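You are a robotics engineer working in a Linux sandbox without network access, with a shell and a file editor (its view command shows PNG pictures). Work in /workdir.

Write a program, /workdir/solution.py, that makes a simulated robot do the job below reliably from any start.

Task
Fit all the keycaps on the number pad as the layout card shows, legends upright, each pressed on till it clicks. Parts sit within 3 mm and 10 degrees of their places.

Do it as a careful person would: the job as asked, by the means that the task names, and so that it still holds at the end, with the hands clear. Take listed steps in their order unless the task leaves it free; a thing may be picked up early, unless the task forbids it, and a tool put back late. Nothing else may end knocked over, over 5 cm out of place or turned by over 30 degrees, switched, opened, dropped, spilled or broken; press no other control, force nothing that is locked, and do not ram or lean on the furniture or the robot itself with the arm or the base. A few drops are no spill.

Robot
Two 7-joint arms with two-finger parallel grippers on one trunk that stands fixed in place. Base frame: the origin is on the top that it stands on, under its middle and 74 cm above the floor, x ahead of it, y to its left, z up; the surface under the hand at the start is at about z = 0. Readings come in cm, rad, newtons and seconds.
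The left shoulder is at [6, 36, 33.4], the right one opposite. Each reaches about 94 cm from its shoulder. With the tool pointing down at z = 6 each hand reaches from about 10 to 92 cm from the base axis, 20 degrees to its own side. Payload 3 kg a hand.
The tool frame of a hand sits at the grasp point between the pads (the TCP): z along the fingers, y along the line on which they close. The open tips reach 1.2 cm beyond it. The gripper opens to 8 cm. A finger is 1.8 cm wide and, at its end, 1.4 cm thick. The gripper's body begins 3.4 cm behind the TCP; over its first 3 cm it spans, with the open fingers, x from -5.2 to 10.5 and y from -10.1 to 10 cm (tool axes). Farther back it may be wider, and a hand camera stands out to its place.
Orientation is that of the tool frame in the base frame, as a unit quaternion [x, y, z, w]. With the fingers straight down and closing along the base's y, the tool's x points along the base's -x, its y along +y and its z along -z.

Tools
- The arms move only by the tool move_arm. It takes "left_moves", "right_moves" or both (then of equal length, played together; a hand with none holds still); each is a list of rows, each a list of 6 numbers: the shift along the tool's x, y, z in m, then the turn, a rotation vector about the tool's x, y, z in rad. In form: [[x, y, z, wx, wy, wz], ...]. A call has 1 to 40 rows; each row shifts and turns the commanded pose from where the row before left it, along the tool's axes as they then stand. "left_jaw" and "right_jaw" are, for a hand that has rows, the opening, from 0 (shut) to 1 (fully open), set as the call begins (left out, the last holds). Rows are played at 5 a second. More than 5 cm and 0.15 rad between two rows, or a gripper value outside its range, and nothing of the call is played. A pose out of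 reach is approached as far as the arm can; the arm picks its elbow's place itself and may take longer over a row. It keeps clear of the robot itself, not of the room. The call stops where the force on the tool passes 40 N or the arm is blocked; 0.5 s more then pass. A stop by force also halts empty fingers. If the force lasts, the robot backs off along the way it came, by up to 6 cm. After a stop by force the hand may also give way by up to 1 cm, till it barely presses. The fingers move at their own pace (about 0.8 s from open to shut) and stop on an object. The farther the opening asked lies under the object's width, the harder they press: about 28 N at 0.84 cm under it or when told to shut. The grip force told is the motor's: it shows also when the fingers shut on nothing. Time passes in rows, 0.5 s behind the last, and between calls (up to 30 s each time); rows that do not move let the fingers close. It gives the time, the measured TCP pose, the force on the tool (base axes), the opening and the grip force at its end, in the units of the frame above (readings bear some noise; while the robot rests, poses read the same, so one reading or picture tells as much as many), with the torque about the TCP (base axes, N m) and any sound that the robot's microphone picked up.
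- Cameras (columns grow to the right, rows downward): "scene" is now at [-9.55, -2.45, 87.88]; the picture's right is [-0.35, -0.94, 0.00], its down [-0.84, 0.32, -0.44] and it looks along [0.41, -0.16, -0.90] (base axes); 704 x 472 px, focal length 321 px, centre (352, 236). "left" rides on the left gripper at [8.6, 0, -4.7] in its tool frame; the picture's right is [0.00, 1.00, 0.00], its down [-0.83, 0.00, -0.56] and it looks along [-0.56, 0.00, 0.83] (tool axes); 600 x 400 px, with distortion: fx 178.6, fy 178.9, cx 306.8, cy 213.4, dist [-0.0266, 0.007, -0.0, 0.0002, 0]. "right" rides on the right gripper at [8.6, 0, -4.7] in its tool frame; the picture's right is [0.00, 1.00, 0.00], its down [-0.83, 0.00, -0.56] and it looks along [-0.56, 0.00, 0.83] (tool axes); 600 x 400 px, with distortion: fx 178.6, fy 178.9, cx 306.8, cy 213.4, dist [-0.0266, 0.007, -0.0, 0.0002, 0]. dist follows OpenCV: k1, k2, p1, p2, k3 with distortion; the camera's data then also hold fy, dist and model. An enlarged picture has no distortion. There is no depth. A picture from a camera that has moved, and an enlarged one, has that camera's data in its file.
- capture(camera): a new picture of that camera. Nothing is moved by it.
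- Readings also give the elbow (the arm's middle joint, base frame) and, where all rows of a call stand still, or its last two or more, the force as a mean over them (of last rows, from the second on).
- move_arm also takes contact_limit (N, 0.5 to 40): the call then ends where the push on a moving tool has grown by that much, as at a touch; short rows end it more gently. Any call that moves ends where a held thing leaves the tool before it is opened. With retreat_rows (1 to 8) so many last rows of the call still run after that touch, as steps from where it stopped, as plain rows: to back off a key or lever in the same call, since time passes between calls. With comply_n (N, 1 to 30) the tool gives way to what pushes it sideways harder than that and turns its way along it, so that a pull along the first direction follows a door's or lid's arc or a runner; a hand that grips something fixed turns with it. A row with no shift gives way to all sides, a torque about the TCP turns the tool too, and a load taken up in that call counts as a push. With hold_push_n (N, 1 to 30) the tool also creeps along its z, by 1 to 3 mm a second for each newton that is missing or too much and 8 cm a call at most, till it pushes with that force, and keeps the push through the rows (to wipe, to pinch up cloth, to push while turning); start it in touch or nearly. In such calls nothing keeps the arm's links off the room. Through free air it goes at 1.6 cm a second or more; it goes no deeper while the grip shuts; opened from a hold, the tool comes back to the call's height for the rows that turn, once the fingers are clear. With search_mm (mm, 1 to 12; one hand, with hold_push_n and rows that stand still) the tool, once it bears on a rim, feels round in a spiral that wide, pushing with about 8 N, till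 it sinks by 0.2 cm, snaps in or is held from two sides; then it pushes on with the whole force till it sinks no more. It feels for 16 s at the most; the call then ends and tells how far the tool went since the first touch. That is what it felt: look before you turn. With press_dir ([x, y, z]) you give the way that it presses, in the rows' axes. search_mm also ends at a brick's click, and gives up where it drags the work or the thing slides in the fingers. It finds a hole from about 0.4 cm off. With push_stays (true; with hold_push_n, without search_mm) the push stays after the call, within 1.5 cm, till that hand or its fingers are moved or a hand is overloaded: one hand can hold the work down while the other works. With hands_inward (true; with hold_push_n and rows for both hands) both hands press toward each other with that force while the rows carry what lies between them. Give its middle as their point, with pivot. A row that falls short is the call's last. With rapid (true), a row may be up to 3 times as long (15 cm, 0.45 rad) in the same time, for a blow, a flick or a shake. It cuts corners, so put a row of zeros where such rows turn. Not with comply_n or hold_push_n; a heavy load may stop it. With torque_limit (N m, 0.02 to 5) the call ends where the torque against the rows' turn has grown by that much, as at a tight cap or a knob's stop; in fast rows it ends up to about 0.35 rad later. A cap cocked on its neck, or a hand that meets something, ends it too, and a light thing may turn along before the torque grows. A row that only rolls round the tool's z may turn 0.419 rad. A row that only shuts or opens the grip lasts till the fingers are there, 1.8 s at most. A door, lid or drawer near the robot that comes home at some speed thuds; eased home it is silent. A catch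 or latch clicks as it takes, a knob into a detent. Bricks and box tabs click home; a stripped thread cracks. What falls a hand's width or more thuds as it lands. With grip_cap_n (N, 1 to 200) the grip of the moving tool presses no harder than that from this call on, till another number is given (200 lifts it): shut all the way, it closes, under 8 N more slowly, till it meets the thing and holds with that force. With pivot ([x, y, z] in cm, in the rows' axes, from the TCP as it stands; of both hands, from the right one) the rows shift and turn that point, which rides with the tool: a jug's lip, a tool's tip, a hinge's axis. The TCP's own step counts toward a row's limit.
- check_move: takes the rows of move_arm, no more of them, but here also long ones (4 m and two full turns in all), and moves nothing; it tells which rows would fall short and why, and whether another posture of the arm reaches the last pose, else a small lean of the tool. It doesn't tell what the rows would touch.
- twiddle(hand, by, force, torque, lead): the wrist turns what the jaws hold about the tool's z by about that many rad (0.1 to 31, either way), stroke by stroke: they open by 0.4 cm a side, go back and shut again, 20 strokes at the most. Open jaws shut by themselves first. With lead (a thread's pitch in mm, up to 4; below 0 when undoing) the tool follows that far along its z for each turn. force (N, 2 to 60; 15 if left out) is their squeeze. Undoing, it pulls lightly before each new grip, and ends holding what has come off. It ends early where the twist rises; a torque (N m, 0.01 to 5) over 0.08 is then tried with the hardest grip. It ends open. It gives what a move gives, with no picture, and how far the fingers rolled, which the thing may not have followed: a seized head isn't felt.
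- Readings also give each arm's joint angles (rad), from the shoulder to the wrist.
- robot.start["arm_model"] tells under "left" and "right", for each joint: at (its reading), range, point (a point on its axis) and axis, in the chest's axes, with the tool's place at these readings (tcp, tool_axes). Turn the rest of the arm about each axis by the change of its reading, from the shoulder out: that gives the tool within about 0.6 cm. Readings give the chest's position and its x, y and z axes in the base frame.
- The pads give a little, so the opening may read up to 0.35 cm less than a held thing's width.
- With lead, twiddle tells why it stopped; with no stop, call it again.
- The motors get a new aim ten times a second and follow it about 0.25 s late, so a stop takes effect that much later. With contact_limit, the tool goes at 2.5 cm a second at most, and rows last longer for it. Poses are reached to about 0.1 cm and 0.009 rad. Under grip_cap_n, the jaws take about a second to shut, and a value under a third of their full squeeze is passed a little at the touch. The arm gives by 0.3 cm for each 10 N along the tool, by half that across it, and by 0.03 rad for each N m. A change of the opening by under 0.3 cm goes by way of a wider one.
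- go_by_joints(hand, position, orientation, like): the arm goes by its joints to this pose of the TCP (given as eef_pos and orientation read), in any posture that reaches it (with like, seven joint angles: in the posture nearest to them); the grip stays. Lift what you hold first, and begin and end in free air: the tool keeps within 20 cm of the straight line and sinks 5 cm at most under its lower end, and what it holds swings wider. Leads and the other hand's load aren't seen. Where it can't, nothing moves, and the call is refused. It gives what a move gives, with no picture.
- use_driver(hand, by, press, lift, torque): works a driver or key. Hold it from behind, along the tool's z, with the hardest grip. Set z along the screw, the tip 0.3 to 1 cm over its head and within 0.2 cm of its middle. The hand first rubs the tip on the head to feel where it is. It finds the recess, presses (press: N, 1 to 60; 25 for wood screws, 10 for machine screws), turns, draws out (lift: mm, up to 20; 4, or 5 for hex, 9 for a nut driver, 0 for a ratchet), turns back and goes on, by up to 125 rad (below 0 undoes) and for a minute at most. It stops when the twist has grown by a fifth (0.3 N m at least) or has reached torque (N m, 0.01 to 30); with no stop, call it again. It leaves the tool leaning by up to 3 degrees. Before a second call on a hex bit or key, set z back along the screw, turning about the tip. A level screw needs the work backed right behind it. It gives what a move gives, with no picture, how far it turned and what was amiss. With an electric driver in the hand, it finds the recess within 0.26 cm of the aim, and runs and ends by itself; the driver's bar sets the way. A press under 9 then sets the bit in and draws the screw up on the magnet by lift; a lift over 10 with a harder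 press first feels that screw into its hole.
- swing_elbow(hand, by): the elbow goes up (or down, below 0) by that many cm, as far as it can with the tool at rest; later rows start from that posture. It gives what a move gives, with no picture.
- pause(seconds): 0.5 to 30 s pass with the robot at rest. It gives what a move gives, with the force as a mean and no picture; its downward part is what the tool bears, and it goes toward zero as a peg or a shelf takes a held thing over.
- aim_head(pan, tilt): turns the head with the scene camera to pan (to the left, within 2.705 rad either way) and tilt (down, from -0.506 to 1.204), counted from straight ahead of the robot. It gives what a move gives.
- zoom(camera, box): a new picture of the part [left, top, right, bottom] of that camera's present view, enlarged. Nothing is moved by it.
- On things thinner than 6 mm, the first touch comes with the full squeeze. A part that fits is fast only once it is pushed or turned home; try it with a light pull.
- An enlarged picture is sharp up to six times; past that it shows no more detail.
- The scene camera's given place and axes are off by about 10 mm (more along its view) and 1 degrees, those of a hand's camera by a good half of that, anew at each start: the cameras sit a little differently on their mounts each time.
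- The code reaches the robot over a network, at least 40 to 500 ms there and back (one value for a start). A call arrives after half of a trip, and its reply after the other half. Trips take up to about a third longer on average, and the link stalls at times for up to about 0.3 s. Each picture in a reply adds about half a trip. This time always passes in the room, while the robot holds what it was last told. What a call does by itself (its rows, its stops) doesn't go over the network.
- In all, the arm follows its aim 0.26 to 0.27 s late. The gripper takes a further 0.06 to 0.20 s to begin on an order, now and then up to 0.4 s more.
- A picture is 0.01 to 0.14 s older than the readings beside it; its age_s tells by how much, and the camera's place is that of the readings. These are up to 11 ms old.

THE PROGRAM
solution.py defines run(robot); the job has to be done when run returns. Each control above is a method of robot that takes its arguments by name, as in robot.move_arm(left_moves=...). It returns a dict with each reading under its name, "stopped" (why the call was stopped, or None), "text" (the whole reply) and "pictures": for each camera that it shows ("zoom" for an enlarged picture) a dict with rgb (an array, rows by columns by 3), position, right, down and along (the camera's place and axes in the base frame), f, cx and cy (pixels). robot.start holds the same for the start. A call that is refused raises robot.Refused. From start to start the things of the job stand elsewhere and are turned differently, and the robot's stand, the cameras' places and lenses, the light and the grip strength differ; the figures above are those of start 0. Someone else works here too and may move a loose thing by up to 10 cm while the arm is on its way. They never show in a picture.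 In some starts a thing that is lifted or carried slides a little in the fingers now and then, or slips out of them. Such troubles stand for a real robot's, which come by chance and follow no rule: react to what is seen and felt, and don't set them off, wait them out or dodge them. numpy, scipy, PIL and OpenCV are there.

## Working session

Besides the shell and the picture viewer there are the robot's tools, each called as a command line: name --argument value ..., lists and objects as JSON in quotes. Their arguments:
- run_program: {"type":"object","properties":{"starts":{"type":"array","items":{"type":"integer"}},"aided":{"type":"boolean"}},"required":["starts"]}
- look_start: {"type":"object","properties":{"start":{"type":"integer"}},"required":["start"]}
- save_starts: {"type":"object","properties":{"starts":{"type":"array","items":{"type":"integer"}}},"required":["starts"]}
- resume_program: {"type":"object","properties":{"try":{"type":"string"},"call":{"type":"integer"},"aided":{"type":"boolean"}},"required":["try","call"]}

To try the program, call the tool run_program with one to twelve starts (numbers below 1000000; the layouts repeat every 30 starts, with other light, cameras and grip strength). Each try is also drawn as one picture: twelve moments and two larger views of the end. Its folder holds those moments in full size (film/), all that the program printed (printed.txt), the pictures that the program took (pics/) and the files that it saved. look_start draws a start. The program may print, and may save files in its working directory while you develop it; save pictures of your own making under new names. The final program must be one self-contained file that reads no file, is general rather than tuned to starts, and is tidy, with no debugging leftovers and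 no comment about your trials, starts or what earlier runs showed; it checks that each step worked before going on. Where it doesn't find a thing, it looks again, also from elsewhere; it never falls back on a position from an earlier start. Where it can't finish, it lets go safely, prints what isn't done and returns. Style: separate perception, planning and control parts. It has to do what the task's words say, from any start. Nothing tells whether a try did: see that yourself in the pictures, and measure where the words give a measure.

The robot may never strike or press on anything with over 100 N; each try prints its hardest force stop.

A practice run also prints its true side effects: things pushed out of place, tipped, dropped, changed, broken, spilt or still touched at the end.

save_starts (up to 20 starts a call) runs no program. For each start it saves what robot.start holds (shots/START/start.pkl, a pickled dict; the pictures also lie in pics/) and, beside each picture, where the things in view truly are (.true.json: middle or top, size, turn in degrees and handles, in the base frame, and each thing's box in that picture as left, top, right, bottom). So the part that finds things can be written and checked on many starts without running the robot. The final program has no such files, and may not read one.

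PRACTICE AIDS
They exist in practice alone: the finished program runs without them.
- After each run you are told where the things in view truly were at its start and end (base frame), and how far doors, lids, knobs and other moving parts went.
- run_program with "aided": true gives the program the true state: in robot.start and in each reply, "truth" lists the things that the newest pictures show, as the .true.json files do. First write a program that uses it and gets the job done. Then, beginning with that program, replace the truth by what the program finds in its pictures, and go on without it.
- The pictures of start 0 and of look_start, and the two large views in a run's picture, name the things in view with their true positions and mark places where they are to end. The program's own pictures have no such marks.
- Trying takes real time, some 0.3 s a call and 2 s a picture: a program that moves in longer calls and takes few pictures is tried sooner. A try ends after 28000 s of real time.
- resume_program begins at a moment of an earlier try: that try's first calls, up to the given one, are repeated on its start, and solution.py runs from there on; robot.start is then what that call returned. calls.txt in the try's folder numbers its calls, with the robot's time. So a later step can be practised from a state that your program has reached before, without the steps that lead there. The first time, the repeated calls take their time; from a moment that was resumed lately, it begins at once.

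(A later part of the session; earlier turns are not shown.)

```bash
cd /workdir; cat src/p2.py
```

```text
# ======================================================================================
# Planning
# ======================================================================================

# A hand's pose is an array: the TCP's x, y, z, its yaw, and its pitch from pointing down.
# At yaw 0 the camera is on the robot's side; a pitch above 0 raises the camera.
SHOULDERS = {'left': np.array([6.0, 36.0, 33.4]), 'right': np.array([6.0, -36.0, 33.4])}
OUTWARD = {'left': 1, 'right': -1}
CENTRE = np.array([28.0, 0, 0])

# Parts of the hand, in the tool's axes.
CAMERA = np.array([8.6, 0, -4.7])
TIPS = np.array([0, 0, 1.2])
PRESS = np.array([-0.9, 0, 1.2])

PITCH = 15  # leaning thus, the fingers dip between seated caps with a corner only
PAD_PITCHES = PITCH, 28, 40, 46  # the steeper ones are for keys near the robot's mast
GRIP_DEPTH = 0.45
SIGHTING = 4.5  # this far back from a grip, the hand's camera sees the cap best
FULL_OPENING, FINGER_PLAY = 7.9, 0.8
EMPTY = 0.6  # fingers that shut farther than this hold no cap
CLEAR_LEVEL = 4.6  # whatever travels over the work top stays above this
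TENT_HEIGHT, TENT_DEPTH, TENT_MARGIN = 27.0, 19.5, 1.3
BOARD_PARTS_TOP = 2.6
FINGER_FLOOR = PRESSED_TOP - 0.08  # seated caps give way to a finger down to here


def attitude(yaw, pitch):
    return spin(yaw) * Rotation.from_quat([0, 1, 0, 0]) * Rotation.from_euler('y', pitch, degrees=True)


def pose_at(point, yaw, pitch, part):
    """The hand's pose that brings a part of it to a point."""
    return np.r_[point - attitude(yaw, pitch).apply(part), yaw, pitch]


def parts_at(pose, parts):
    return attitude(*pose[3:]).apply(parts) + pose[:3]


def raised(pose, by, slant=0):
    """The pose raised; with a slant also moved backward, by so much for each cm."""
    return pose + np.r_[by * spin(pose[3]).apply([slant, 0, 1]), 0, 0]


def drawn_back(pose, by):
    """The pose drawn back along the fingers, and raised clear of the work."""
    pose = np.r_[parts_at(pose, [0, 0, -by]), pose[3:]]
    return raised(pose, max(0, CLEAR_LEVEL - parts_at(pose, finger_points(0))[:, 2].min()))


def box_points(xs, ys, zs):
    return np.array(np.meshgrid(xs, ys, zs)).reshape(3, -1).T


def finger_points(opening):
    half = np.vstack([box_points([-0.9, 0, 0.9], opening / 2 + np.array([0, 0.7, 1.4]), [1.2]),
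                      box_points([-0.9, 0.9], opening / 2 + np.array([0, 1.6]), [0.2]),
                      box_points([-0.9, 0, 0.9], [opening / 2 + 1.9], [-0.7]),
                      box_points([-1, 0, 1], [opening / 2 + 2.6], [-3.4])])
    return np.vstack([half, half * [1, -1, 1]])


HAND = np.vstack([box_points([-2.4, 2.4], np.linspace(-10.3, 10.3, 13), [-3.4]),
                  box_points([-3.2, 3.2], np.linspace(-10.3, 10.3, 13), [-6.5, -10]),
                  box_points([-5.2], np.linspace(-2.6, 2.6, 5), [-4.47, -5.6, -6.8, -8.2, -10]),
                  box_points([7.4, 9.6], [-1.4, 0, 1.4], [-4.0]), box_points([10.9], [-1.4, 0, 1.4], [-5.5, -7.5]),
                  [(5.2 * np.cos(a), 5.2 * np.sin(a), z) for a in np.radians(range(0, 360, 30))
                   for z in range(-28, -11, 4)]])
# The robot keeps these points of the hand that far from the arms' columns, and 6 cm less from the mast.
GUARDED = np.array([[0, 0, -6.3], [0, 0, -20], [9.85, 1.1, -4.75], [9.85, -1.1, -4.75],
                    [0, 8.4, -5.5], [0, -8.4, -5.5]])
GUARDS = [15.6, 15.0, 10.2, 10.2, 12.4, 12.4]
FINGER_GUARD = [1.2, 1.8, 2.7, 3.7], [11.1, 11.85, 12.6, 12.95]  # the same for the fingers, by their height
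POSTS = np.array([SHOULDERS['left'][:2], SHOULDERS['right'][:2], [-2, 0]])
POST_RELIEF = np.array([0, 0, 6])
BRACKET = np.array([[0, 0, 11.1], [7.6, 2.7, 1.5]])  # juts out from the mast: its middle and half its size


def post_gap(pose, opening=2.0):
    """How much nearer to its columns the robot would let the hand come."""
    points = parts_at(pose, np.vstack([GUARDED, [[-0.9, way * (opening / 2 + 0.7), -0.5] for way in (1, -1)]]))
    guards = np.r_[GUARDS, np.interp(points[-2:, 2], *FINGER_GUARD)]
    return (np.linalg.norm(points[:, :2] - POSTS[:, None], axis=2) + POST_RELIEF[:, None] - guards).min()


def from_post(point):
    """A point's offset from the nearest column."""
    offsets = point[:2] - POSTS
    return offsets[(np.linalg.norm(offsets, axis=1) + POST_RELIEF).argmin()]


def bracket_gap(points):
    beyond = abs(points - BRACKET[0]) - BRACKET[1]
    return np.linalg.norm(np.maximum(beyond, 0), axis=1) + np.minimum(beyond.max(1), 0)


def in_sight(pose, point):
    """Whether the hand's camera looks past the mast's bracket to a point."""
    return bracket_gap(np.linspace(parts_at(pose, CAMERA), point, 25)).min() > 0.7


def unit(vector):
    return vector / (np.linalg.norm(vector) + 1e-9)


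def lifted(pose, by):
    """The pose raised; beside the robot's columns, which would hold the hand back, also shifted away from them."""
    return pose + by * np.r_[0.2 * (post_gap(pose) < 1) * unit(from_post(pose)), 1, 0, 0]


def tent_gap(points, foot):
    """How far the points stay from a folded card that stands behind its foot line."""
    along = unit(foot[1] - foot[0])
    offset = points[:, :2] - foot.mean(0)
    sideways = abs(offset @ along) - np.linalg.norm(foot[1] - foot[0]) / 2
    depth = abs(offset @ [along[1], -along[0]] - TENT_DEPTH / 2)
    slope = TENT_DEPTH / 2 / TENT_HEIGHT
    front = (depth - slope * (TENT_HEIGHT - points[:, 2])) / np.hypot(1, slope)
    return np.hypot(np.maximum(front, 0), np.maximum(sideways, 0)) + np.minimum(np.maximum(front, sideways), 0)


class Bench:
    """What stands on the work top: the folded cards, and the low things as upright blocks."""

    def __init__(self, tents, trays, boards, pad, seated, caps):
        self.tents, self.pad, self.caps = tents, pad, caps
        blocks = [('tray', tray.place([0, 0], TRAY_FLOOR), tray.yaw, [8.7, 8.7]) for tray in trays]
        blocks += [('rim', tray.place(8.7 * spin(side).apply([1, 0, 0])[:2], 0.9), tray.yaw + side, [0.6, 9.2])
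                   for tray in trays for side in (0, 90, 180, 270)]
        blocks += [('board', board.place([0, 0], level), board.yaw, sides / 2 - inset)
                   for board, sides in boards for level, inset in ((0.65, -0.2), (BOARD_PARTS_TOP, 1.1))]
        blocks += [('pad', pad.place([0, 0.45], 1.6), pad.yaw, [4.6, 5.95]),
                   ('stems', pad.place([0, 0], STEM_LEVEL), pad.yaw, [3.7, 4.65])]
        blocks += [('seated', pad.place(KEY_XY[key], FINGER_FLOOR), pad.yaw, 0.95 + cap_size(key) / 2)
                   for key in seated]
        for key, cap in caps.items():
            shape = spin(-cap.yaw).apply(cap.points - cap.middle)
            blocks.append((str(key), cap.middle + [0, 0, shape[:, 2].max()], cap.yaw, abs(shape[:, :2]).max(0) + 0.05))
        self.names, self.tops, yaws, self.halves = (np.array(column) for column in zip(*blocks))
        self.axes = Rotation.from_euler('z', yaws[:, None], degrees=True).as_matrix()[:, :2, :2]

    def covering(self, points):
        """For each point, which blocks it lies over."""
        local = np.einsum('nmi,mij->nmj', np.atleast_2d(points)[:, None, :2] - self.tops[:, :2], self.axes)
        return (abs(local) < self.halves).all(2)

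    def over(self, name, point):
        return self.covering(point)[0, self.names == name].any()

    def floor(self, point):
        return TRAY_FLOOR if self.over('tray', point) else 0.0

    def height(self, points, but=None):
        """The level of what lies under each point, leaving out one block: the stems, or a key's loose cap."""
        return np.where(self.covering(points) & (self.names != str(but)), self.tops[:, 2], 0).max(1)

    def shortfall(self, pose, openings, key, slant=0):
        """How much higher a hand that goes down to a cap must stay to clear all else."""
        points = parts_at(pose, np.vstack([HAND, *map(finger_points, openings)]))
        points = points[points[:, 2] < 6]
        points = np.vstack([points + (raised(pose, by, slant) - pose)[:3] for by in ((0, 0.6, 1.2) if slant else (0,))])
        return (self.height(points, key) + 0.15 - points[:, 2]).max()

    def room(self, pose, opening=3.0):
        """The hand's room, beyond the margins, from the standing cards and the robot's fixed parts."""
        points = parts_at(pose, np.vstack([HAND, finger_points(opening)]))
        return min(3 * post_gap(pose, opening), 2 * (bracket_gap(points).min() - 0.6),
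                   *(tent_gap(points, foot).min() - TENT_MARGIN for foot in self.tents))

    def slides(self, cap, shift):
        """Whether a cap can be pushed that far without running into something."""
        front = cap.points[(cap.points - cap.middle) @ shift > 0]
        return self.height(np.vstack([front + shift / 2, front + shift]), cap.key).max() < cap.points[:, 2].min() + 0.3

    def free(self, points):
        """Whether a loose cap's middle could be at the points."""
        ground = self.height(points, 'stems')
        return points[:, 2] > np.where(ground == FINGER_FLOOR, SEATED_TOP, ground) + 0.3

    def places_round(self, point, reach):
        """Where the middle of a cap that has fallen near a point may be."""
        steps = np.arange(-reach, reach, 0.25)
        places = box_points(point[0] + steps, point[1] + steps, np.arange(0.5, 2.6, 0.25))
        places[:, 2] += self.height(places, 'stems')
        return places[places[:, 2] < self.height(places) + 1.8]

    def open_ground(self, point):
        """Whether a loose cap could lie at a point."""
        ground = np.array([[point[0], point[1], 0], [point[0] - 8, point[1], 0]])
        return (0 < point[0] < 58 and abs(point[1]) < 50 and self.height(point)[0] != BOARD_PARTS_TOP
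                and all(tent_gap(ground, foot).min() > -0.5 for foot in self.tents))


def wrist_yaw(side, point, yaw):
    """That yaw as the wrist can take it at a point, and its margin to the wrist's stops."""
    offset = point[:2] - SHOULDERS[side][:2]
    easiest = np.degrees(np.arctan2(offset[1], offset[0])) - 45 * OUTWARD[side]
    turn = wrap(yaw - easiest)
    return easiest + turn, 164 - abs(turn)


def for_arm(side, pose):
    return np.r_[pose[:3], wrist_yaw(side, pose, pose[3])[0], pose[4]]


def strain(side, pose):
    """How awkward a pose is for an arm: 0 is easy, infinite is out of the question."""
    root = parts_at(pose, [0, 0, -20.7])
    along = (pose[:3] - root) / 20.7
    crank = (SHOULDERS[side] - root) * [1, 1, 0]
    crank = unit(crank - along * (crank @ along))
    reach, margin = np.linalg.norm(root + 8.8 * crank - SHOULDERS[side]), wrist_yaw(side, pose, pose[3])[1]
    if not 21.5 < reach < 70.5 or margin < 6 or crank[2] < -0.5:
        return np.inf
    return max(0, 30 - reach) / 6 + max(0, reach - 60) / 6 + max(0, 60 - margin) / 30 + 3 * max(0, -0.3 - crank[2])


def routes(bench, start, goal):
    """Ways from one pose to another that keep clear of the tall things, simplest first."""
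    def shifted(pose, x, y, lift):
        aside = (parts_at(pose, [0, 0, 10]) - pose[:3])[:2]
        return np.r_[x + aside[0], y + aside[1], max(start[2], goal[2]) + lift, pose[3:]]

    ends = start, goal
    backs = [drawn_back(pose, 8) for pose in ends]
    between = np.clip((start[1] + goal[1]) / 2, -8, 8)
    ways = [[], [shifted(pose, min(pose[0], 31), pose[1], 0) for pose in ends],
            [shifted(pose, 26, between, 2) for pose in ends], backs,
            [backs[0], *(shifted(pose, 26, between, 10) for pose in ends), backs[1]],
            [raised(pose, max(0, TENT_HEIGHT + 5 - pose[2])) for pose in ends]]
    least = min(0, bench.room(start) - 0.1, bench.room(goal) - 0.1)
    for way in ways:
        poses = [start] + way + [goal]
        if all(bench.room(pose) > least for a, b in zip(poses, poses[1:])
               for pose in np.linspace(a, b, 2 + int(abs(a - b)[:3].max() / 2 + abs(a - b)[3:].max() / 10))):
            yield poses[1:]


def cheapest_first(options):
    return sorted((option for option in options if option[0] < np.inf), key=lambda option: option[0])


# ---- taking and laying down caps -----------------------------------------------------

@dataclass
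class Grip:
    """A way to take a cap."""
    twist: float  # the hand's yaw against the cap's
    pitch: float
    width: float  # of the cap between the fingers
    part: np.ndarray  # of the fingers; it comes over the cap's middle
    level: float  # and lies that much higher
    slack: float  # by how much the shut fingers' opening may fall short of the width
    slant: float = 0  # of the way down to the cap and up again
    pushes: bool = False  # one finger only pushes the cap to the hand's middle

    @property
    def opening(self):
        return self.width + FINGER_PLAY + 2 * abs(self.part[1])

    @property
    def inset(self):
        """How far the fingers' low corners stay short of the cap's middle."""
        return np.linalg.norm((self.part - low_corner(self.pitch, 0))[::2])

    def holds(self, opening):
        return max(self.width - self.slack, EMPTY) < opening < self.width + min(self.slack + 0.02, 0.5)

    def pose(self, side, cap):
        return for_arm(side, pose_at(cap.middle + [0, 0, self.level], cap.yaw + self.twist, self.pitch, self.part))

    def outlook(self, pose):
        """From the pose that grips, the one that shows the cap beforehand."""
        return drawn_back(raised(pose, 1.5, self.slant), 0) if self.pitch > 40 else drawn_back(pose, SIGHTING)

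    def sights(self, side, cap):
        """Whether the cap can be measured from there."""
        return bool(cap.sighting) and self.pitch > -20 and in_sight(self.outlook(self.pose(side, cap)), cap.middle)


def carrying_pose(pose, held):
    """The pose raised till the held cap is clear of the work."""
    lowest = parts_at(pose, np.vstack([held.points, finger_points(0)]))[:, 2].min()
    return lifted(pose, max(0, CLEAR_LEVEL + 0.4 - lowest))


def hover_pose(pose, back=0):
    """From a pose at a cap or a stem, the one that shows what lies beneath the fingers."""
    return drawn_back(raised(pose, 2.0), back + max(0, pose[4] - PITCH) / 10)


def stem_outlook(pose, key):
    return hover_pose(pose, 1.2 + 0.8 * cap_size(key).sum())


def shallow_grips(bench, side, key):
    """The least leaning grips with which the arm gets over a key's stem."""
    home = bench.pad.cap(key)
    for pitch in PAD_PITCHES:
        grips = []
        for twist in (0, 90, 180, 270):
            grip = Grip(twist, pitch, 1.4 + cap_size(key)[0 if twist % 180 else 1],
                        low_corner(pitch, 0.2 * PITCH / pitch), CAP_HEIGHT / 2 - GRIP_DEPTH, 0.08)
            put = grip.pose(side, home)
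            outlooks = stem_outlook(put, key), hover_pose(raised(put, 0.8))
            if (all(bench.room(pose, grip.opening) > 0 for pose in (put, raised(put, 1.5), *outlooks))
                    and all(in_sight(pose, home.middle) for pose in outlooks) and strain(side, put) < np.inf):
                grips.append(grip)
        if grips:
            return grips
    return []


def seating_grips(bench, side, cap):
    """Grips with which the arm can put the cap straight on its stem, with their costs."""
    for grip in shallow_grips(bench, side, cap.key):
        take, put = grip.pose(side, cap), grip.pose(side, bench.pad.cap(cap.key))
        room = min(bench.room(pose, grip.opening) for pose in (take, raised(take, 3), put))
        if room > 0 and bench.shortfall(take, [grip.opening], cap.key) < 0 and grip.sights(side, cap):
            yield (strain(side, take) + strain(side, put) + max(0, 4 - room) / 2 + grip.width - 1.4
                   + (grip.pitch - PITCH) / 10 + abs(take[3] - put[3]) / 400), grip


def in_hand(cap, position, turn):
    """A cap in the frame of a tool that has shut on it."""
    held = Cap(cap.key, turn.inv().apply(cap.position - position), turn.inv() * cap.turn)
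    held.position[1] -= held.middle[1]
    return held


def righting_pitch(held):
    """The hand's pitch that sets a held cap down most upright, and the tilt that is left."""
    pitches = np.arange(-28, 51)
    ups = np.array([np.sin(np.radians(pitches)), 0 * pitches, -np.cos(np.radians(pitches))])
    drops = (held.points @ ups).min(0) - (finger_points(0) @ ups).min(0)
    tilts = np.degrees(np.arccos(np.clip(held.turn.apply([0, 0, 1]) @ ups, -1, 1)))
    best = (tilts + 360 * (drops > 0.3)).argmin()
    return pitches[best], tilts[best]


def low_corner(pitch, inset):
    """The point of the fingers that lies level with their lowest corner, that far in from it."""
    return TIPS + np.sign(pitch) * (attitude(0, pitch).inv().apply([-inset, 0, 0]) - [0.9, 0, 0])


def deep_grips(bench, cap, twist, askew):
    """Grips in which the fingers bite with their low corners: whole tips would squeeze the cap out.

    Beside a standing card or a column of the robot, the hand may stand aside so that one finger draws the cap in.
    At the columns the fingers lean far over; so they can't hold a cap that stands askew, but still push it.
    """
    closing = spin(cap.yaw + twist).apply([0, 1, 0])
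    width = np.ptp(cap.points @ closing) + (0 if cap.sighting else 0.2)
    aside = np.array([0, FULL_OPENING - FINGER_PLAY - width, 0]) / 2
    away, outward = from_post(cap.middle), closing @ unit(cap.middle - CENTRE)
    by_card = any(tent_gap(cap.points, foot).min() < 11 for foot in bench.tents)
    awkward = by_card or np.hypot(*away) < 12 or not cap.sighting
    for pitch in (PITCH, -14, 28) + (40,) * int(askew < 16) + (-28,) * int(awkward):
        yield Grip(twist, pitch, width, low_corner(pitch, 0.2), -0.1, 3)
        if by_card and abs(outward) > 0.5:
            yield Grip(twist, pitch, width, low_corner(pitch, 0.5) + np.sign(outward) * aside, -0.1, 3, pushes=True)
    off_line = wrap(cap.yaw + twist - np.degrees(np.arctan2(away[1], away[0])))
    if np.linalg.norm(away) < GUARDS[0] and abs(off_line) < 52:
        for pitch, inset, share in product((32, 36, *range(41, 58, 2)), (0, 0.2, 0.4), (0, 0.5, 1)):
            if askew < 8 or share == 1 and abs(off_line) > 12:
                part = low_corner(pitch, inset) + share * np.sign(off_line) * aside
                yield Grip(twist, pitch, width, part, -0.2, 3, pushes=askew >= 8)


def fit_in(bench, side, cap, grip):
    """Give a deep grip the slant and the level that clear what is round the cap; gives the room that is left."""
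    take = grip.pose(side, cap)
    gap = post_gap(take, grip.opening)
    if gap < -0.2 or grip.part[1] and not bench.slides(cap, attitude(*take[3:]).apply([0, -grip.part[1], 0])):
        return -np.inf
    for slant in (0, 0.7, 1.5) if grip.pitch > 30 else (0,):
        grip.slant = slant
        on_the_way = raised(take, 0.7, slant), raised(take, 1.5, slant), grip.outlook(take)
        if min(post_gap(pose, grip.opening) for pose in on_the_way) > min(gap, 0.4):
            break
    openings = np.linspace(grip.opening, grip.width, 1 + int(2 * abs(grip.part[1])))
    grip.level += max(0, bench.shortfall(take, openings, cap.key, grip.slant))
    depth = cap.points[:, 2].max() - cap.middle[2] - grip.level
    if grip.level > 0.45 or depth < max(0.28, grip.inset * np.tan(np.radians(abs(grip.pitch))) + 0.1):
        return -np.inf
    take = grip.pose(side, cap)
    return min(bench.room(pose, grip.opening) for pose in (take, raised(take, 1.5, grip.slant), grip.outlook(take)))


def fetching_grips(bench, side, cap):
    """Ways to get a cap out of a tight place or to turn it over, with their costs."""
    axes = cap.turn.as_matrix()
    for twist in range(0, 360, 15):
        closing = spin(cap.yaw + twist).apply([0, 1, 0])
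        askew = np.degrees(np.arccos(min(abs(closing @ axes).max(), 1)))
        lengthwise = abs(closing @ axes[:, :2]) @ cap_size(cap.key) / KEY_PITCH
        if lengthwise > 0.6 and askew > 25:
            continue
        for grip in deep_grips(bench, cap, twist, askew):
            room = fit_in(bench, side, cap, grip)
            if room < 0.2 - TENT_MARGIN:
                continue
            take = grip.pose(side, cap)
            cost = (strain(side, take) + 1.5 * max(0, 2 - room) + 15 * max(0, -0.5 - room) + 3 * grip.inset
                    + abs(grip.pitch) / 40 + 4 * grip.level)
            if grip.pushes:
                shift = -grip.part[1] * closing
                before, after = (min(np.linalg.norm(from_post(cap.middle + by)), 20) for by in (0, shift))
                yield cost + 5.5 - 2 * (after - before) - 0.4 * shift @ unit(CENTRE - cap.middle), grip
            else:
                tilt = righting_pitch(in_hand(cap, take[:3], attitude(*take[3:])))[1]
                yield cost + askew / 15 + abs(grip.part[1]) / 3 + tilt / 20 + lengthwise * axes[2, 2], grip


def free_spots(bench, key):
    """Level places in the middle of the work top; first the roomy ones, off the trays and away from the mast."""
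    spots = box_points(np.arange(14, 38.0), np.arange(-24, 25.0), [0])
    spots[:, 2] = bench.height(spots)
    level, room = spots[:, 2] <= TRAY_FLOOR, np.zeros(len(spots))
    for radius in np.arange(1, 5.1, 0.5):
        for angle in range(0, 360, 20):
            level &= bench.height(spots + spin(angle).apply([radius, 0, 0])) == spots[:, 2]
        room[level] = radius
    cramped = np.maximum(0, 11 - bracket_gap(spots + BRACKET[0]))
    order = np.argsort(np.linalg.norm(spots - CENTRE, axis=1) / 10 + 3 * spots[:, 2] + cramped / 2 - room)
    return spread_out(spots[order][room[order] > 1.9 + cap_size(key).sum() / 2], 3)[:12]


def laying_poses(bench, side, held, opening, start):
    """Poses that set a held cap down on a free spot as upright as can be, best first."""
    pitch = righting_pitch(held)[0]
    options = []
    for rank, spot in enumerate(free_spots(bench, held.key)):
        for yaw in range(0, 360, 30):
            pose = for_arm(side, pose_at(spot, yaw, pitch, held.middle))
            pose = raised(pose, spot[2] - parts_at(pose, held.points)[:, 2].min())
            short, room = max(0, bench.shortfall(pose, [opening + 0.5], held.key)), bench.room(pose, opening)
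            if short < 0.6 and room > 1:
                options.append((strain(side, pose) + rank / 4 + 3 * short + abs(pose[3] - start[3]) / 150
                                + max(0, 6 - room) / 3, raised(pose, short)))
    return [pose for _, pose in cheapest_first(options)]


def pressing_poses(bench, side, cap):
    """Poses over a cap that lies on its stem, from which to look at it and press it, with their costs."""
    for grip in shallow_grips(bench, side, cap.key):
        pose = hover_pose(raised(grip.pose(side, bench.pad.cap(cap.key)), 1.1))
        yield strain(side, pose), pose


# ---- looking with a hand's camera ----------------------------------------------------

def spread_out(points, gap):
    """The points in their order, without those that lie near an earlier one."""
    kept = []
    for point in points:
        if all(np.linalg.norm(point - other) > gap for other in kept):
            kept.append(point)
    return kept


def looking_poses(bench, side, point, eyes, start):
    """Poses that bring the camera to one of the eyes (the earlier the better) with the point in sight."""
    options = []
    for rank, eye in enumerate(eyes):
        for yaw in range(0, 360, 30):
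            for pitch in (PITCH, 40):
                pose = for_arm(side, pose_at(point + eye, yaw, pitch, CAMERA))
                ray = attitude(*pose[3:]).inv().apply(-np.array(eye))
                if -1.0 < ray[0] / ray[2] < 0 and bench.room(pose) > 1.5 and in_sight(pose, point):
                    options.append((strain(side, pose) + rank + pitch / 25 + abs(pose[3] - start[3]) / 100, pose))
    return [pose for _, pose in cheapest_first(options)]


def overhead_poses(bench, side, point, height, start):
    inward = np.clip(CENTRE - point, -height, height) * [1, 1, 0]
    return looking_poses(bench, side, point, [share * inward + [0, 0, height] for share in (0, 0.35, 0.7)], start)[:10]


def calibration_poses(bench, side):
    """Groups of poses round the pad; one of each group is to be visited."""
    centre = bench.pad.place([0, 0], 0)
    easiest = wrist_yaw(side, centre, -100 * OUTWARD[side])[0]
    groups = []
    for turn, pitch, height, aside in ((120, 15, 12, 0), (60, 15, 15, 4), (60, 5, 10, -4), (0, 15, 9, 0),
                                       (-50, 25, 12, 4), (-50, 15, 15, -4), (-110, 15, 11, 0)):
        group = []
        for share, draw_in, lift in ((1, 0, 0), (1, 0.4, 3), (0.7, 0.4, 3), (0.7, 0.8, 6), (0.3, 0.8, 6)):
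            yaw = easiest + share * turn * OUTWARD[side]
            point = centre + spin(yaw).apply([2, aside, height + lift]) + draw_in * (CENTRE - centre)
            pose = np.r_[point, yaw, pitch]
            if bench.room(pose) > 2.5 and strain(side, pose) < np.inf:
                group.append(pose)
        groups.append(group)
    return groups
```

```bash
cd /workdir; cat src/p0.py; cat src/p1b.py; cat src/devtail.py
```

```text
"""Fit the keycaps on the number pad as the layout card shows.

Lengths are in cm and angles in degrees, in the robot's base frame, unless a name says otherwise.
"""
import re
from contextlib import suppress
from dataclasses import dataclass, replace
from itertools import product

import cv2
import numpy as np
from scipy.optimize import least_squares, linear_sum_assignment
from scipy.spatial.transform import Rotation

# ======================================================================================
# The parts
# ======================================================================================

KEY_PITCH = 1.905
# Each key's first column and row, width and height on the pad's grid of 4 by 5.
GRID = ([(c, r, 1, 1) for r in range(4) for c in range(3)]
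        + [(3, 0, 1, 1), (3, 1, 1, 2), (3, 3, 1, 2), (0, 4, 2, 1), (2, 4, 1, 1)])
# Each key's middle in the pad's frame: x to the right, y toward the name.
KEY_XY = KEY_PITCH * np.array([(c + w / 2 - 2, 2.5 - r - h / 2) for c, r, w, h in GRID])
KEYS = range(len(GRID))
CAP_BASE, CAP_TOP, CAP_HEIGHT = 1.8, 1.33, 1.14
TRAY_SIDE, TRAY_FLOOR = 18.0, 0.4


def spin(yaw):
    return Rotation.from_euler('z', yaw, degrees=True)


def wrap(angle, period=360):
    return (angle + period / 2) % period - period / 2


# ---- the number pad ------------------------------------------------------------------

STEM_LEVEL = 2.3
SEATED_LEVEL, RESTING_LEVEL = 2.24, 2.4  # a cap's base: clicked home, and loose on its stem
SEATED_TOP = SEATED_LEVEL + CAP_HEIGHT
PRESSED_TOP = SEATED_TOP - 0.35  # at the end of the key's travel


@dataclass
class Frame:
    """The place and turn of something that lies flat."""
    x: float
    y: float
    yaw: float

    def place(self, local, z):
        local = np.asarray(local, float)
        return spin(self.yaw).apply(np.insert(local, 2, z, -1)) + [self.x, self.y, 0]


class Pad(Frame):
    def cap(self, key, level=SEATED_LEVEL):
        return Cap(key, self.place(KEY_XY[key], level), spin(self.yaw))

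    @property
    def points(self):
        """The corners of the room that it takes up with its caps."""
        return np.vstack([self.place([[x, y] for x in (-4.5, 4.5) for y in (-5.4, 6.3)], z) for z in (0, SEATED_TOP)])


def round_about(frame, reach):
    return frame.x - reach, frame.x + reach, frame.y - reach, frame.y + reach


def stem_mask(view):
    return (view.tints[..., 0] > 0.4) & (view.tints[..., 1] > -0.22)


def find_pad(views, covers, region):
    """The pad's rough pose in an area (x0, x1, y0, y1); covers: the colours of the caps on it."""
    cell = 0.2
    xs, ys = np.arange(region[0] - 6, region[1] + 6, cell), np.arange(region[2] - 6, region[3] + 6, cell)
    ground = np.dstack([*np.meshgrid(xs, ys, indexing='ij'), np.zeros((len(xs), len(ys)))])
    maps = {}
    for view in views:
        for colour, mask in dict(view.colours(), stem=stem_mask(view)).items():
            level = STEM_LEVEL if colour == 'stem' else SEATED_TOP
            seen = view.sample(mask.astype(np.float32), ground + [0, 0, level])
            maps[colour] = np.maximum(maps.get(colour, 0), seen)
    for colour in maps:
        maps[colour] = cv2.GaussianBlur(maps[colour], (0, 0), 1.2 if colour == 'stem' else 2.5)
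    maps['stem'] = np.minimum(2.2 * maps['stem'], 1.2)
    edge = int(6 / cell)
    best = 0, None
    for yaw in range(-180, 180, 3):
        shifts = np.round(Pad(0, 0, yaw).place(KEY_XY, 0)[:, :2] / cell).astype(int) + edge
        score = sum(maps[covers.get(key, 'stem')][i:len(xs) - 2 * edge + i, j:len(ys) - 2 * edge + j]
                    for key, (i, j) in enumerate(shifts))
        i, j = np.unravel_index(score.argmax(), score.shape)
        if score[i, j] > best[0]:
            best = score[i, j], Pad(xs[i + edge], ys[j + edge], yaw)
    return best[1] if best[0] > 8 else None


def see_stems(view, pad, keys, reach=0.7):
    """The pixels of those keys' bare stems that lie near where the pad would have them."""
    scale = view.scale(pad.place([0, 0], STEM_LEVEL))
    found = [o for o in blobs(closed(stem_mask(view), max(1, int(0.12 * scale))))
             if 0.1 < area(view, o, STEM_LEVEL) < 0.8]
    if not found:
        return {}
    pixels = np.array([middle(o) for o in found])
    places = view.locate(pixels, STEM_LEVEL)
    seen = {}
    for key in keys:
        gaps = np.linalg.norm(places - pad.place(KEY_XY[key], STEM_LEVEL), axis=1)
        if gaps.min() < reach:
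            seen[key] = pixels[gaps.argmin()]
    return seen


def track_pad(view, pad, seated, legends, in_the_way):
    """The pad's exact pose from its stems and seated caps, with the keys seen; None if it has gone.

    in_the_way: points whose hull hides a part of the picture.
    """
    screen = view.project(in_the_way)

    def visible(key):
        point = pad.place(KEY_XY[key], SEATED_TOP if key in seated else STEM_LEVEL)
        ray, scale = view.position - point, view.scale(point)
        return (view.shows(point, 0.8 * scale) and outside(view.project(point[None]), screen)[0] > 0.4 * scale
                and np.hypot(*ray[:2]) < 0.9 * ray[2])

    expected = [key for key in KEYS if visible(key)]
    stems = see_stems(view, pad, [key for key in expected if key not in seated])
    marks = {key: (view.locate(pixel, STEM_LEVEL), 1.0) for key, pixel in stems.items()}
    for key in set(expected) & set(seated):
        score, position = read_legend(view, pad.cap(key), legends[key], margin=16)
        if score > LEGIBLE:
            marks[key] = position, 0.3
    if not marks or len(marks) < 0.65 * len(expected):
        return None, []

    def misfit(change):
        trial = Pad(*(change + [pad.x, pad.y, pad.yaw]))
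        gaps = [weight * (place - trial.place(KEY_XY[key], 0))[:2] for key, (place, weight) in marks.items()]
        return np.r_[np.ravel(gaps), 0.02 * change]

    change = least_squares(misfit, np.zeros(3), loss='soft_l1', f_scale=0.03).x
    return Pad(*(change + [pad.x, pad.y, pad.yaw])), list(marks)


def name_stems(view, near):
    """The bare pad's rough pose and its stems, for a camera that may sit nearer or farther than stated."""
    finds = []
    for depth in (0, -1, 1, -2, 2, -3, 3, -4, 4):
        pad = find_pad([view.correct(depth * np.eye(10)[2])], {}, round_about(near, 6))
        finds.append((pad, see_stems(view, pad, KEYS, 0.4) if pad else {}))
    return max(finds, key=lambda find: len(find[1]))


def base_shift(hands):
    """What makes a camera's stated places agree with its hand's readings; hands: (offset between them, turn)."""
    terms = np.vstack([np.c_[-np.eye(3), turn.as_matrix()] for _, turn in hands] + [0.25 * np.eye(6)[:3]])
    return np.linalg.lstsq(terms, np.r_[np.ravel([offset for offset, _ in hands]), 0, 0, 0], rcond=None)[0][:3]


def calibrate(sightings, pad, shift):
    """A hand camera's error and the pad's pose, from stems seen from several sides."""
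    spread = np.array([1.0] * 3 + [0.02] * 3 + [0.0002])

    def misfit(numbers):
        trial = Pad(*(numbers[7:] + [pad.x, pad.y, pad.yaw]))
        gaps = [view.correct(np.r_[numbers[:7], shift]).locate(list(stems.values()), STEM_LEVEL)
                - trial.place(KEY_XY[list(stems)], STEM_LEVEL) for view, stems in sightings]
        return np.r_[np.vstack(gaps)[:, :2].ravel(), 0.02 * numbers[:7] / spread]

    fit = least_squares(misfit, np.zeros(10), loss='soft_l1', f_scale=0.03, x_scale='jac')
    return np.r_[fit.x[:7], shift], Pad(*(fit.x[7:] + [pad.x, pad.y, pad.yaw])), np.median(np.abs(misfit(fit.x)))


# ---- the rest of the work top --------------------------------------------------------

def rectangles(view, masks):
    """The pose and the sides of each large, oblong patch that one of the masks covers on the work top."""
    cell = 0.25
    xs, ys = np.arange(4, 58, cell), np.arange(-66, 66, cell)
    ground = np.dstack([*np.meshgrid(xs, ys), np.full((len(ys), len(xs)), 0.6)])
    for mask in masks:
        patches = opened(closed(view.sample(mask.astype(np.float32), ground) > 0.5, 3), 3)
        for outline in blobs(opened(cv2.fillPoly(patches, blobs(patches), 1), 13), 50 / cell ** 2):
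            (x, y), sides, angle = cv2.minAreaRect((outline * cell + [xs[0], ys[0]]).astype(np.float32))
            if cv2.contourArea(outline) * cell ** 2 > 0.75 * np.prod(sides):
                yield Frame(x, y, angle), np.array(sides)


def find_flat_things(view, pad):
    """The dark square trays; and the boards with another job's parts on them, each with its sides."""
    red, blue, light = np.moveaxis(view.tints, 2, 0)
    dark = [opened(light < -darkness, 3) for darkness in (0.45, 0.35, 0.6, 0.8, 0.25)]
    pale = [(red - blue > warmth) & (light > 0) | (abs(red - blue) > 0.2) for warmth in (0.035, 0.06, 0.09, 0.13)]
    found = [(abs(sides - TRAY_SIDE).max() <= 1.3, frame, sides) for frame, sides in rectangles(view, dark + pale)]
    trays, boards = [], []
    for is_tray, frame, sides in sorted(found, key=lambda patch: -np.inf if patch[0] else -patch[2].prod()):
        if all(np.hypot(frame.x - other.x, frame.y - other.y) > 8 for other in trays + [pad] + [b for b, _ in boards]):
            if is_tray:
                trays.append(frame)
            elif 20 < frame.x < 48 and sides.min() < TRAY_SIDE - 2 and sides.max() < 25:
                boards.append((frame, sides))
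    return trays, boards


def find_tents(view):
    """The ends of the front foot of every folded card that stands behind the work."""
    tints = view.tints
    warmth = tints[..., 0] - tints[..., 1]
    paper = (warmth + 0.35 * tints[..., 2] > 0.11) | (abs(warmth) > 0.08)
    rows, columns = np.mgrid[:paper.shape[0], :paper.shape[1]]
    ground = view.locate(np.dstack([columns, rows]), 0)
    behind = (abs(ground[..., 0] - 55) < 13) & (ground[..., 1] > -42) & (ground[..., 1] < 75)
    feet = []
    for outline in blobs(opened(closed(paper & behind, 4), 4), 500):
        hull = cv2.convexHull(view.locate(outline, 0)[:, :2].astype(np.float32))
        corners = cv2.approxPolyDP(hull, 1.0, True)[:, 0]
        edges = [(a, b) for a, b in zip(corners, np.roll(corners, -1, 0))
                 if abs(a[1] - b[1]) > max(10, 1.5 * abs(a[0] - b[0]))]
        if edges:
            foot = min(edges, key=lambda edge: edge[0][0] + edge[1][0])
            feet.append(np.array(sorted(foot, key=lambda end: end[1]), float))
    return feet


class SceneMap:
    """Turns places that the scene camera gives into true ones, learnt from the hands' cameras."""

    def __init__(self):
        self.seen, self.true = [], []
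        self.terms = np.zeros((3, 2))

    @staticmethod
    def basis(points):
        return np.insert((np.asarray(points)[..., :2] - [28, 0]) / 100, 2, 1, -1)

    def __call__(self, points):
        return np.asarray(points)[..., :2] + self.basis(points) @ self.terms

    def learn(self, seen, true):
        self.seen.append(seen[:2])
        self.true.append(true[:2])
        basis = self.basis(self.seen)
        self.terms = np.linalg.solve(basis.T @ basis + 0.006 * np.eye(3),
                                     basis.T @ (np.array(self.true) - self.seen))

# ---- development harness
import time as _time, pickle as _pickle, traceback as _tb, builtins as _b
NAMES=['num lock','slash','star','seven','eight','nine','four','five','six','one','two','three','minus','plus','enter','zero','dot']
_LOG=open('log.txt','w'); _TR={}; _ST={'n':0,'t':0,'pic':0,'chk':0}; _EV=[]
np.set_printoptions(legacy='1.25'); _T0=_time.time()
def print(*a): _b.print(f"[{_ST['n']} p{_ST['pic']} {_ST['t']:.0f}s]",*a,file=_LOG,flush=True)
def _ev(s): _EV.append(s); print('!!',s)
class _Proxy:
    def __init__(s,r): s._r=r; s.start=r.start; s.Refused=r.Refused; s._f=open('replies.txt','w')
    def __getattr__(s,n):
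        def f(**k):
            if _time.time()-_T0>2400: raise TimeoutError('dev time cap')
            if n=='go_by_joints' and _ST.get('L',{}).get(k['hand']+'_eef_pos',[0,0,40])[2]<25: _ev('low swing '+str(_ST['L'][k['hand']+'_eef_pos']))
            try: L=getattr(s._r,n)(**k)
            except s._r.Refused as e: _ev(f'REFUSED {n} {str(e)[:150]}'); raise
            _ST['n']+=1; _ST['t']=L.get('t',_ST['t']); _ST['L']=L if 'left_eef_pos' in L else _ST.get('L',{})
            for t in L.get('truth',[]) if L.get('pictures') else []: _TR[t['name']]=t
            for p in L.get('pictures',{}).values():
                _ST['pic']+=1; q=dict(p); q['rgb']=cv2.imencode('.png',p['rgb'])[1]; q['n']=_ST['n']; q['truth']=L.get('truth')
                _pickle.dump(q,open(f"v{_ST['pic']:03d}.pkl",'wb'))
            s._f.write(f"--- {_ST['n']} {n} {({a:(b if 'moves' not in a else len(b)) for a,b in k.items()})}\n{L['text'][:900]}\n"); s._f.flush()
            if L.get('stopped') and 'as was asked' not in L['stopped']: _ev('STOP '+L['stopped'][:90]); 'limit' in L['stopped'] and print(L['stopped'],[l for l in L['text'].splitlines() if 'stops so' in l])
            if 'heard' in L['text'] and 'snap' not in L['text']: _ev('HEARD '+str([l for l in L['text'].splitlines() if 'heard' in l]))
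            return L
        return f
def _truth(k): return _TR.get(NAMES[k]+' keycap')
def _wrap(owner,name,after=None,before=None):
    o=getattr(owner,name) if owner else globals()[name]
    def f(*a,**k):
        if before: before(*a)
        r=o(*a,**k)
        if after: after(r,*a)
        return r
    f.__name__=name
    if owner: setattr(owner,name,f)
    else: globals()[name]=f
def _r(x,n=2): return np.round(np.asarray(x,float),n).tolist()
def _err(c):
    t=_truth(c.key); return t and ('err',_r(c.middle-t['centre']),round(wrap(c.yaw-t['yaw']),1),'tilt',t.get('tilt'))
def _tilt(c): return round(np.degrees(np.arccos(np.clip(c.turn.apply([0,0,1])[2],-1,1))))
def _sb(s,m): Exception.__init__(s,m); _ev('setback: '+m[:100])
Setback.__init__=_sb
for _n in('seat','fetch','finish'):
    _wrap(Job,_n,lambda r,*a:r or print('  refused'),lambda j,arm,c,g,_n=_n:print(_n,arm.side,NAMES[c.key],_r(c.middle,1),round(c.yaw),'tilt',_tilt(c),(g.twist,g.pitch,round(g.width,2),round(g.level,2),_r(g.part[:2]),g.slant,'push'*int(g.pushes)) if isinstance(g,Grip) else _r(g)))
_wrap(Job,'sight',lambda c,*a:print('  sight',_r(c.position),round(c.yaw,1),_err(c)))
_wrap(Job,'pick',lambda r,j,arm,*a:print('  held',_r(arm.held.position),'opening',arm.opening))
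_wrap(Job,'release',None,lambda j,arm:print('  release',_r(arm.cap.position),'tilt',_tilt(arm.cap),'off',_r(arm.cap.position-j.pad.cap(arm.held.key).position),'opening',arm.opening))
_wrap(Job,'scan',lambda r,j,k,p:print('  spots',_r([s[1] for s in j.spots],1)),lambda j,k,p:print('scan',_r(p,1),[NAMES[k] for k in j.missing]))
_wrap(Job,'inspect',lambda r,j,p:print('  still missing',[NAMES[k] for k in j.missing]),lambda j,p:print('inspect',_r(p,1),[NAMES[k] for k in j.missing]))
_wrap(Job,'survey',lambda r,j,p:print('survey',r,len(j.glimpsed),'trays',len(j.trays),'boards',len(j.boards),'tents',_r(j.tents,1),'areas',_r([a[1] for a in j.areas],1)))
_wrap(Job,'look_over_pad',lambda r,j,a:print('  pad',j.pad,len(r)))
_wrap(Job,'enter',None,lambda j,a:print('  enter',a.side))
_wrap(None,'calibrate',lambda r,s,p,*a:print('calibrated',len(s),_r(r[0],3),round(r[2],4),r[1]))
_wrap(None,'track_pad',lambda r,v,p,*a:print('  track',r[0] and _r([r[0].x-p.x,r[0].y-p.y,r[0].yaw-p.yaw]),len(r[1])))
def _shown(r,v,c,l):
    s,p=read_legend(v,c,l[c.key],margin=12); print('  shows',r,round(s,2),_r(p-c.position),_err(c))
_wrap(None,'shows_cap',_shown)
def _low(r,arm,by,force,*a): print('    lower',force,r,'pinch',_r(arm.at(PRESS)[2]),'F',_ST['L'].get(arm.side+'_wrist_force'),'click' if 'snap' in _ST['L']['text'] else '')
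_wrap(Arm,'lower',_low)
def _stray(r,views,key,colour,places,free):
    c,m=r; print('  stray',NAMES[key],len(views),len(places),round(m,3),c and (_r(c.middle),'tilt',_tilt(c),_err(c)))
_wrap(None,'find_stray',_stray)
def _dump(j,views,point,reach):
    _pickle.dump(dict(pic=_ST['pic'],n=len(views),point=point,reach=reach,err=[np.r_[a.camera_error] for a in j.arms if not a.parked][0],missing=j.missing,seated=j.seated,pad=(j.pad.x,j.pad.y,j.pad.yaw),trays=[(t.x,t.y,t.yaw) for t in j.trays],caps={k:(c.position,c.turn.as_quat()) for k,c in j.bench.caps.items()},truth=dict(_TR)),open(f"rec{_ST['pic']:03d}.pkl",'wb'))
_wrap(Job,'recognise',None,_dump)
_wrap(Job,'read_card',lambda r,j:_pickle.dump([(l.colour,l.pattern) for l in j.legends],open('legends.pkl','wb')))
def _guard(name):
    o=getattr(Job,name)
    def f(*a):
        try: return o(*a)
        except (ValueError,cv2.error): _ev('EXC '+name); print(_tb.format_exc()); raise
    setattr(Job,name,f)
for _n in('step','survey','calibrate','let_go','take_stock','read_card'): _guard(_n)
_run=run
def run(robot):
    t0=_time.time()
    try: _run(_Proxy(robot))
    except Exception: print(_tb.format_exc()); _b.print(_tb.format_exc()[-600:])
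    print('real',round(_time.time()-t0)); _b.print(len(_EV),'events;',''.join(open('log.txt').readlines()[-2:])[-300:])
```

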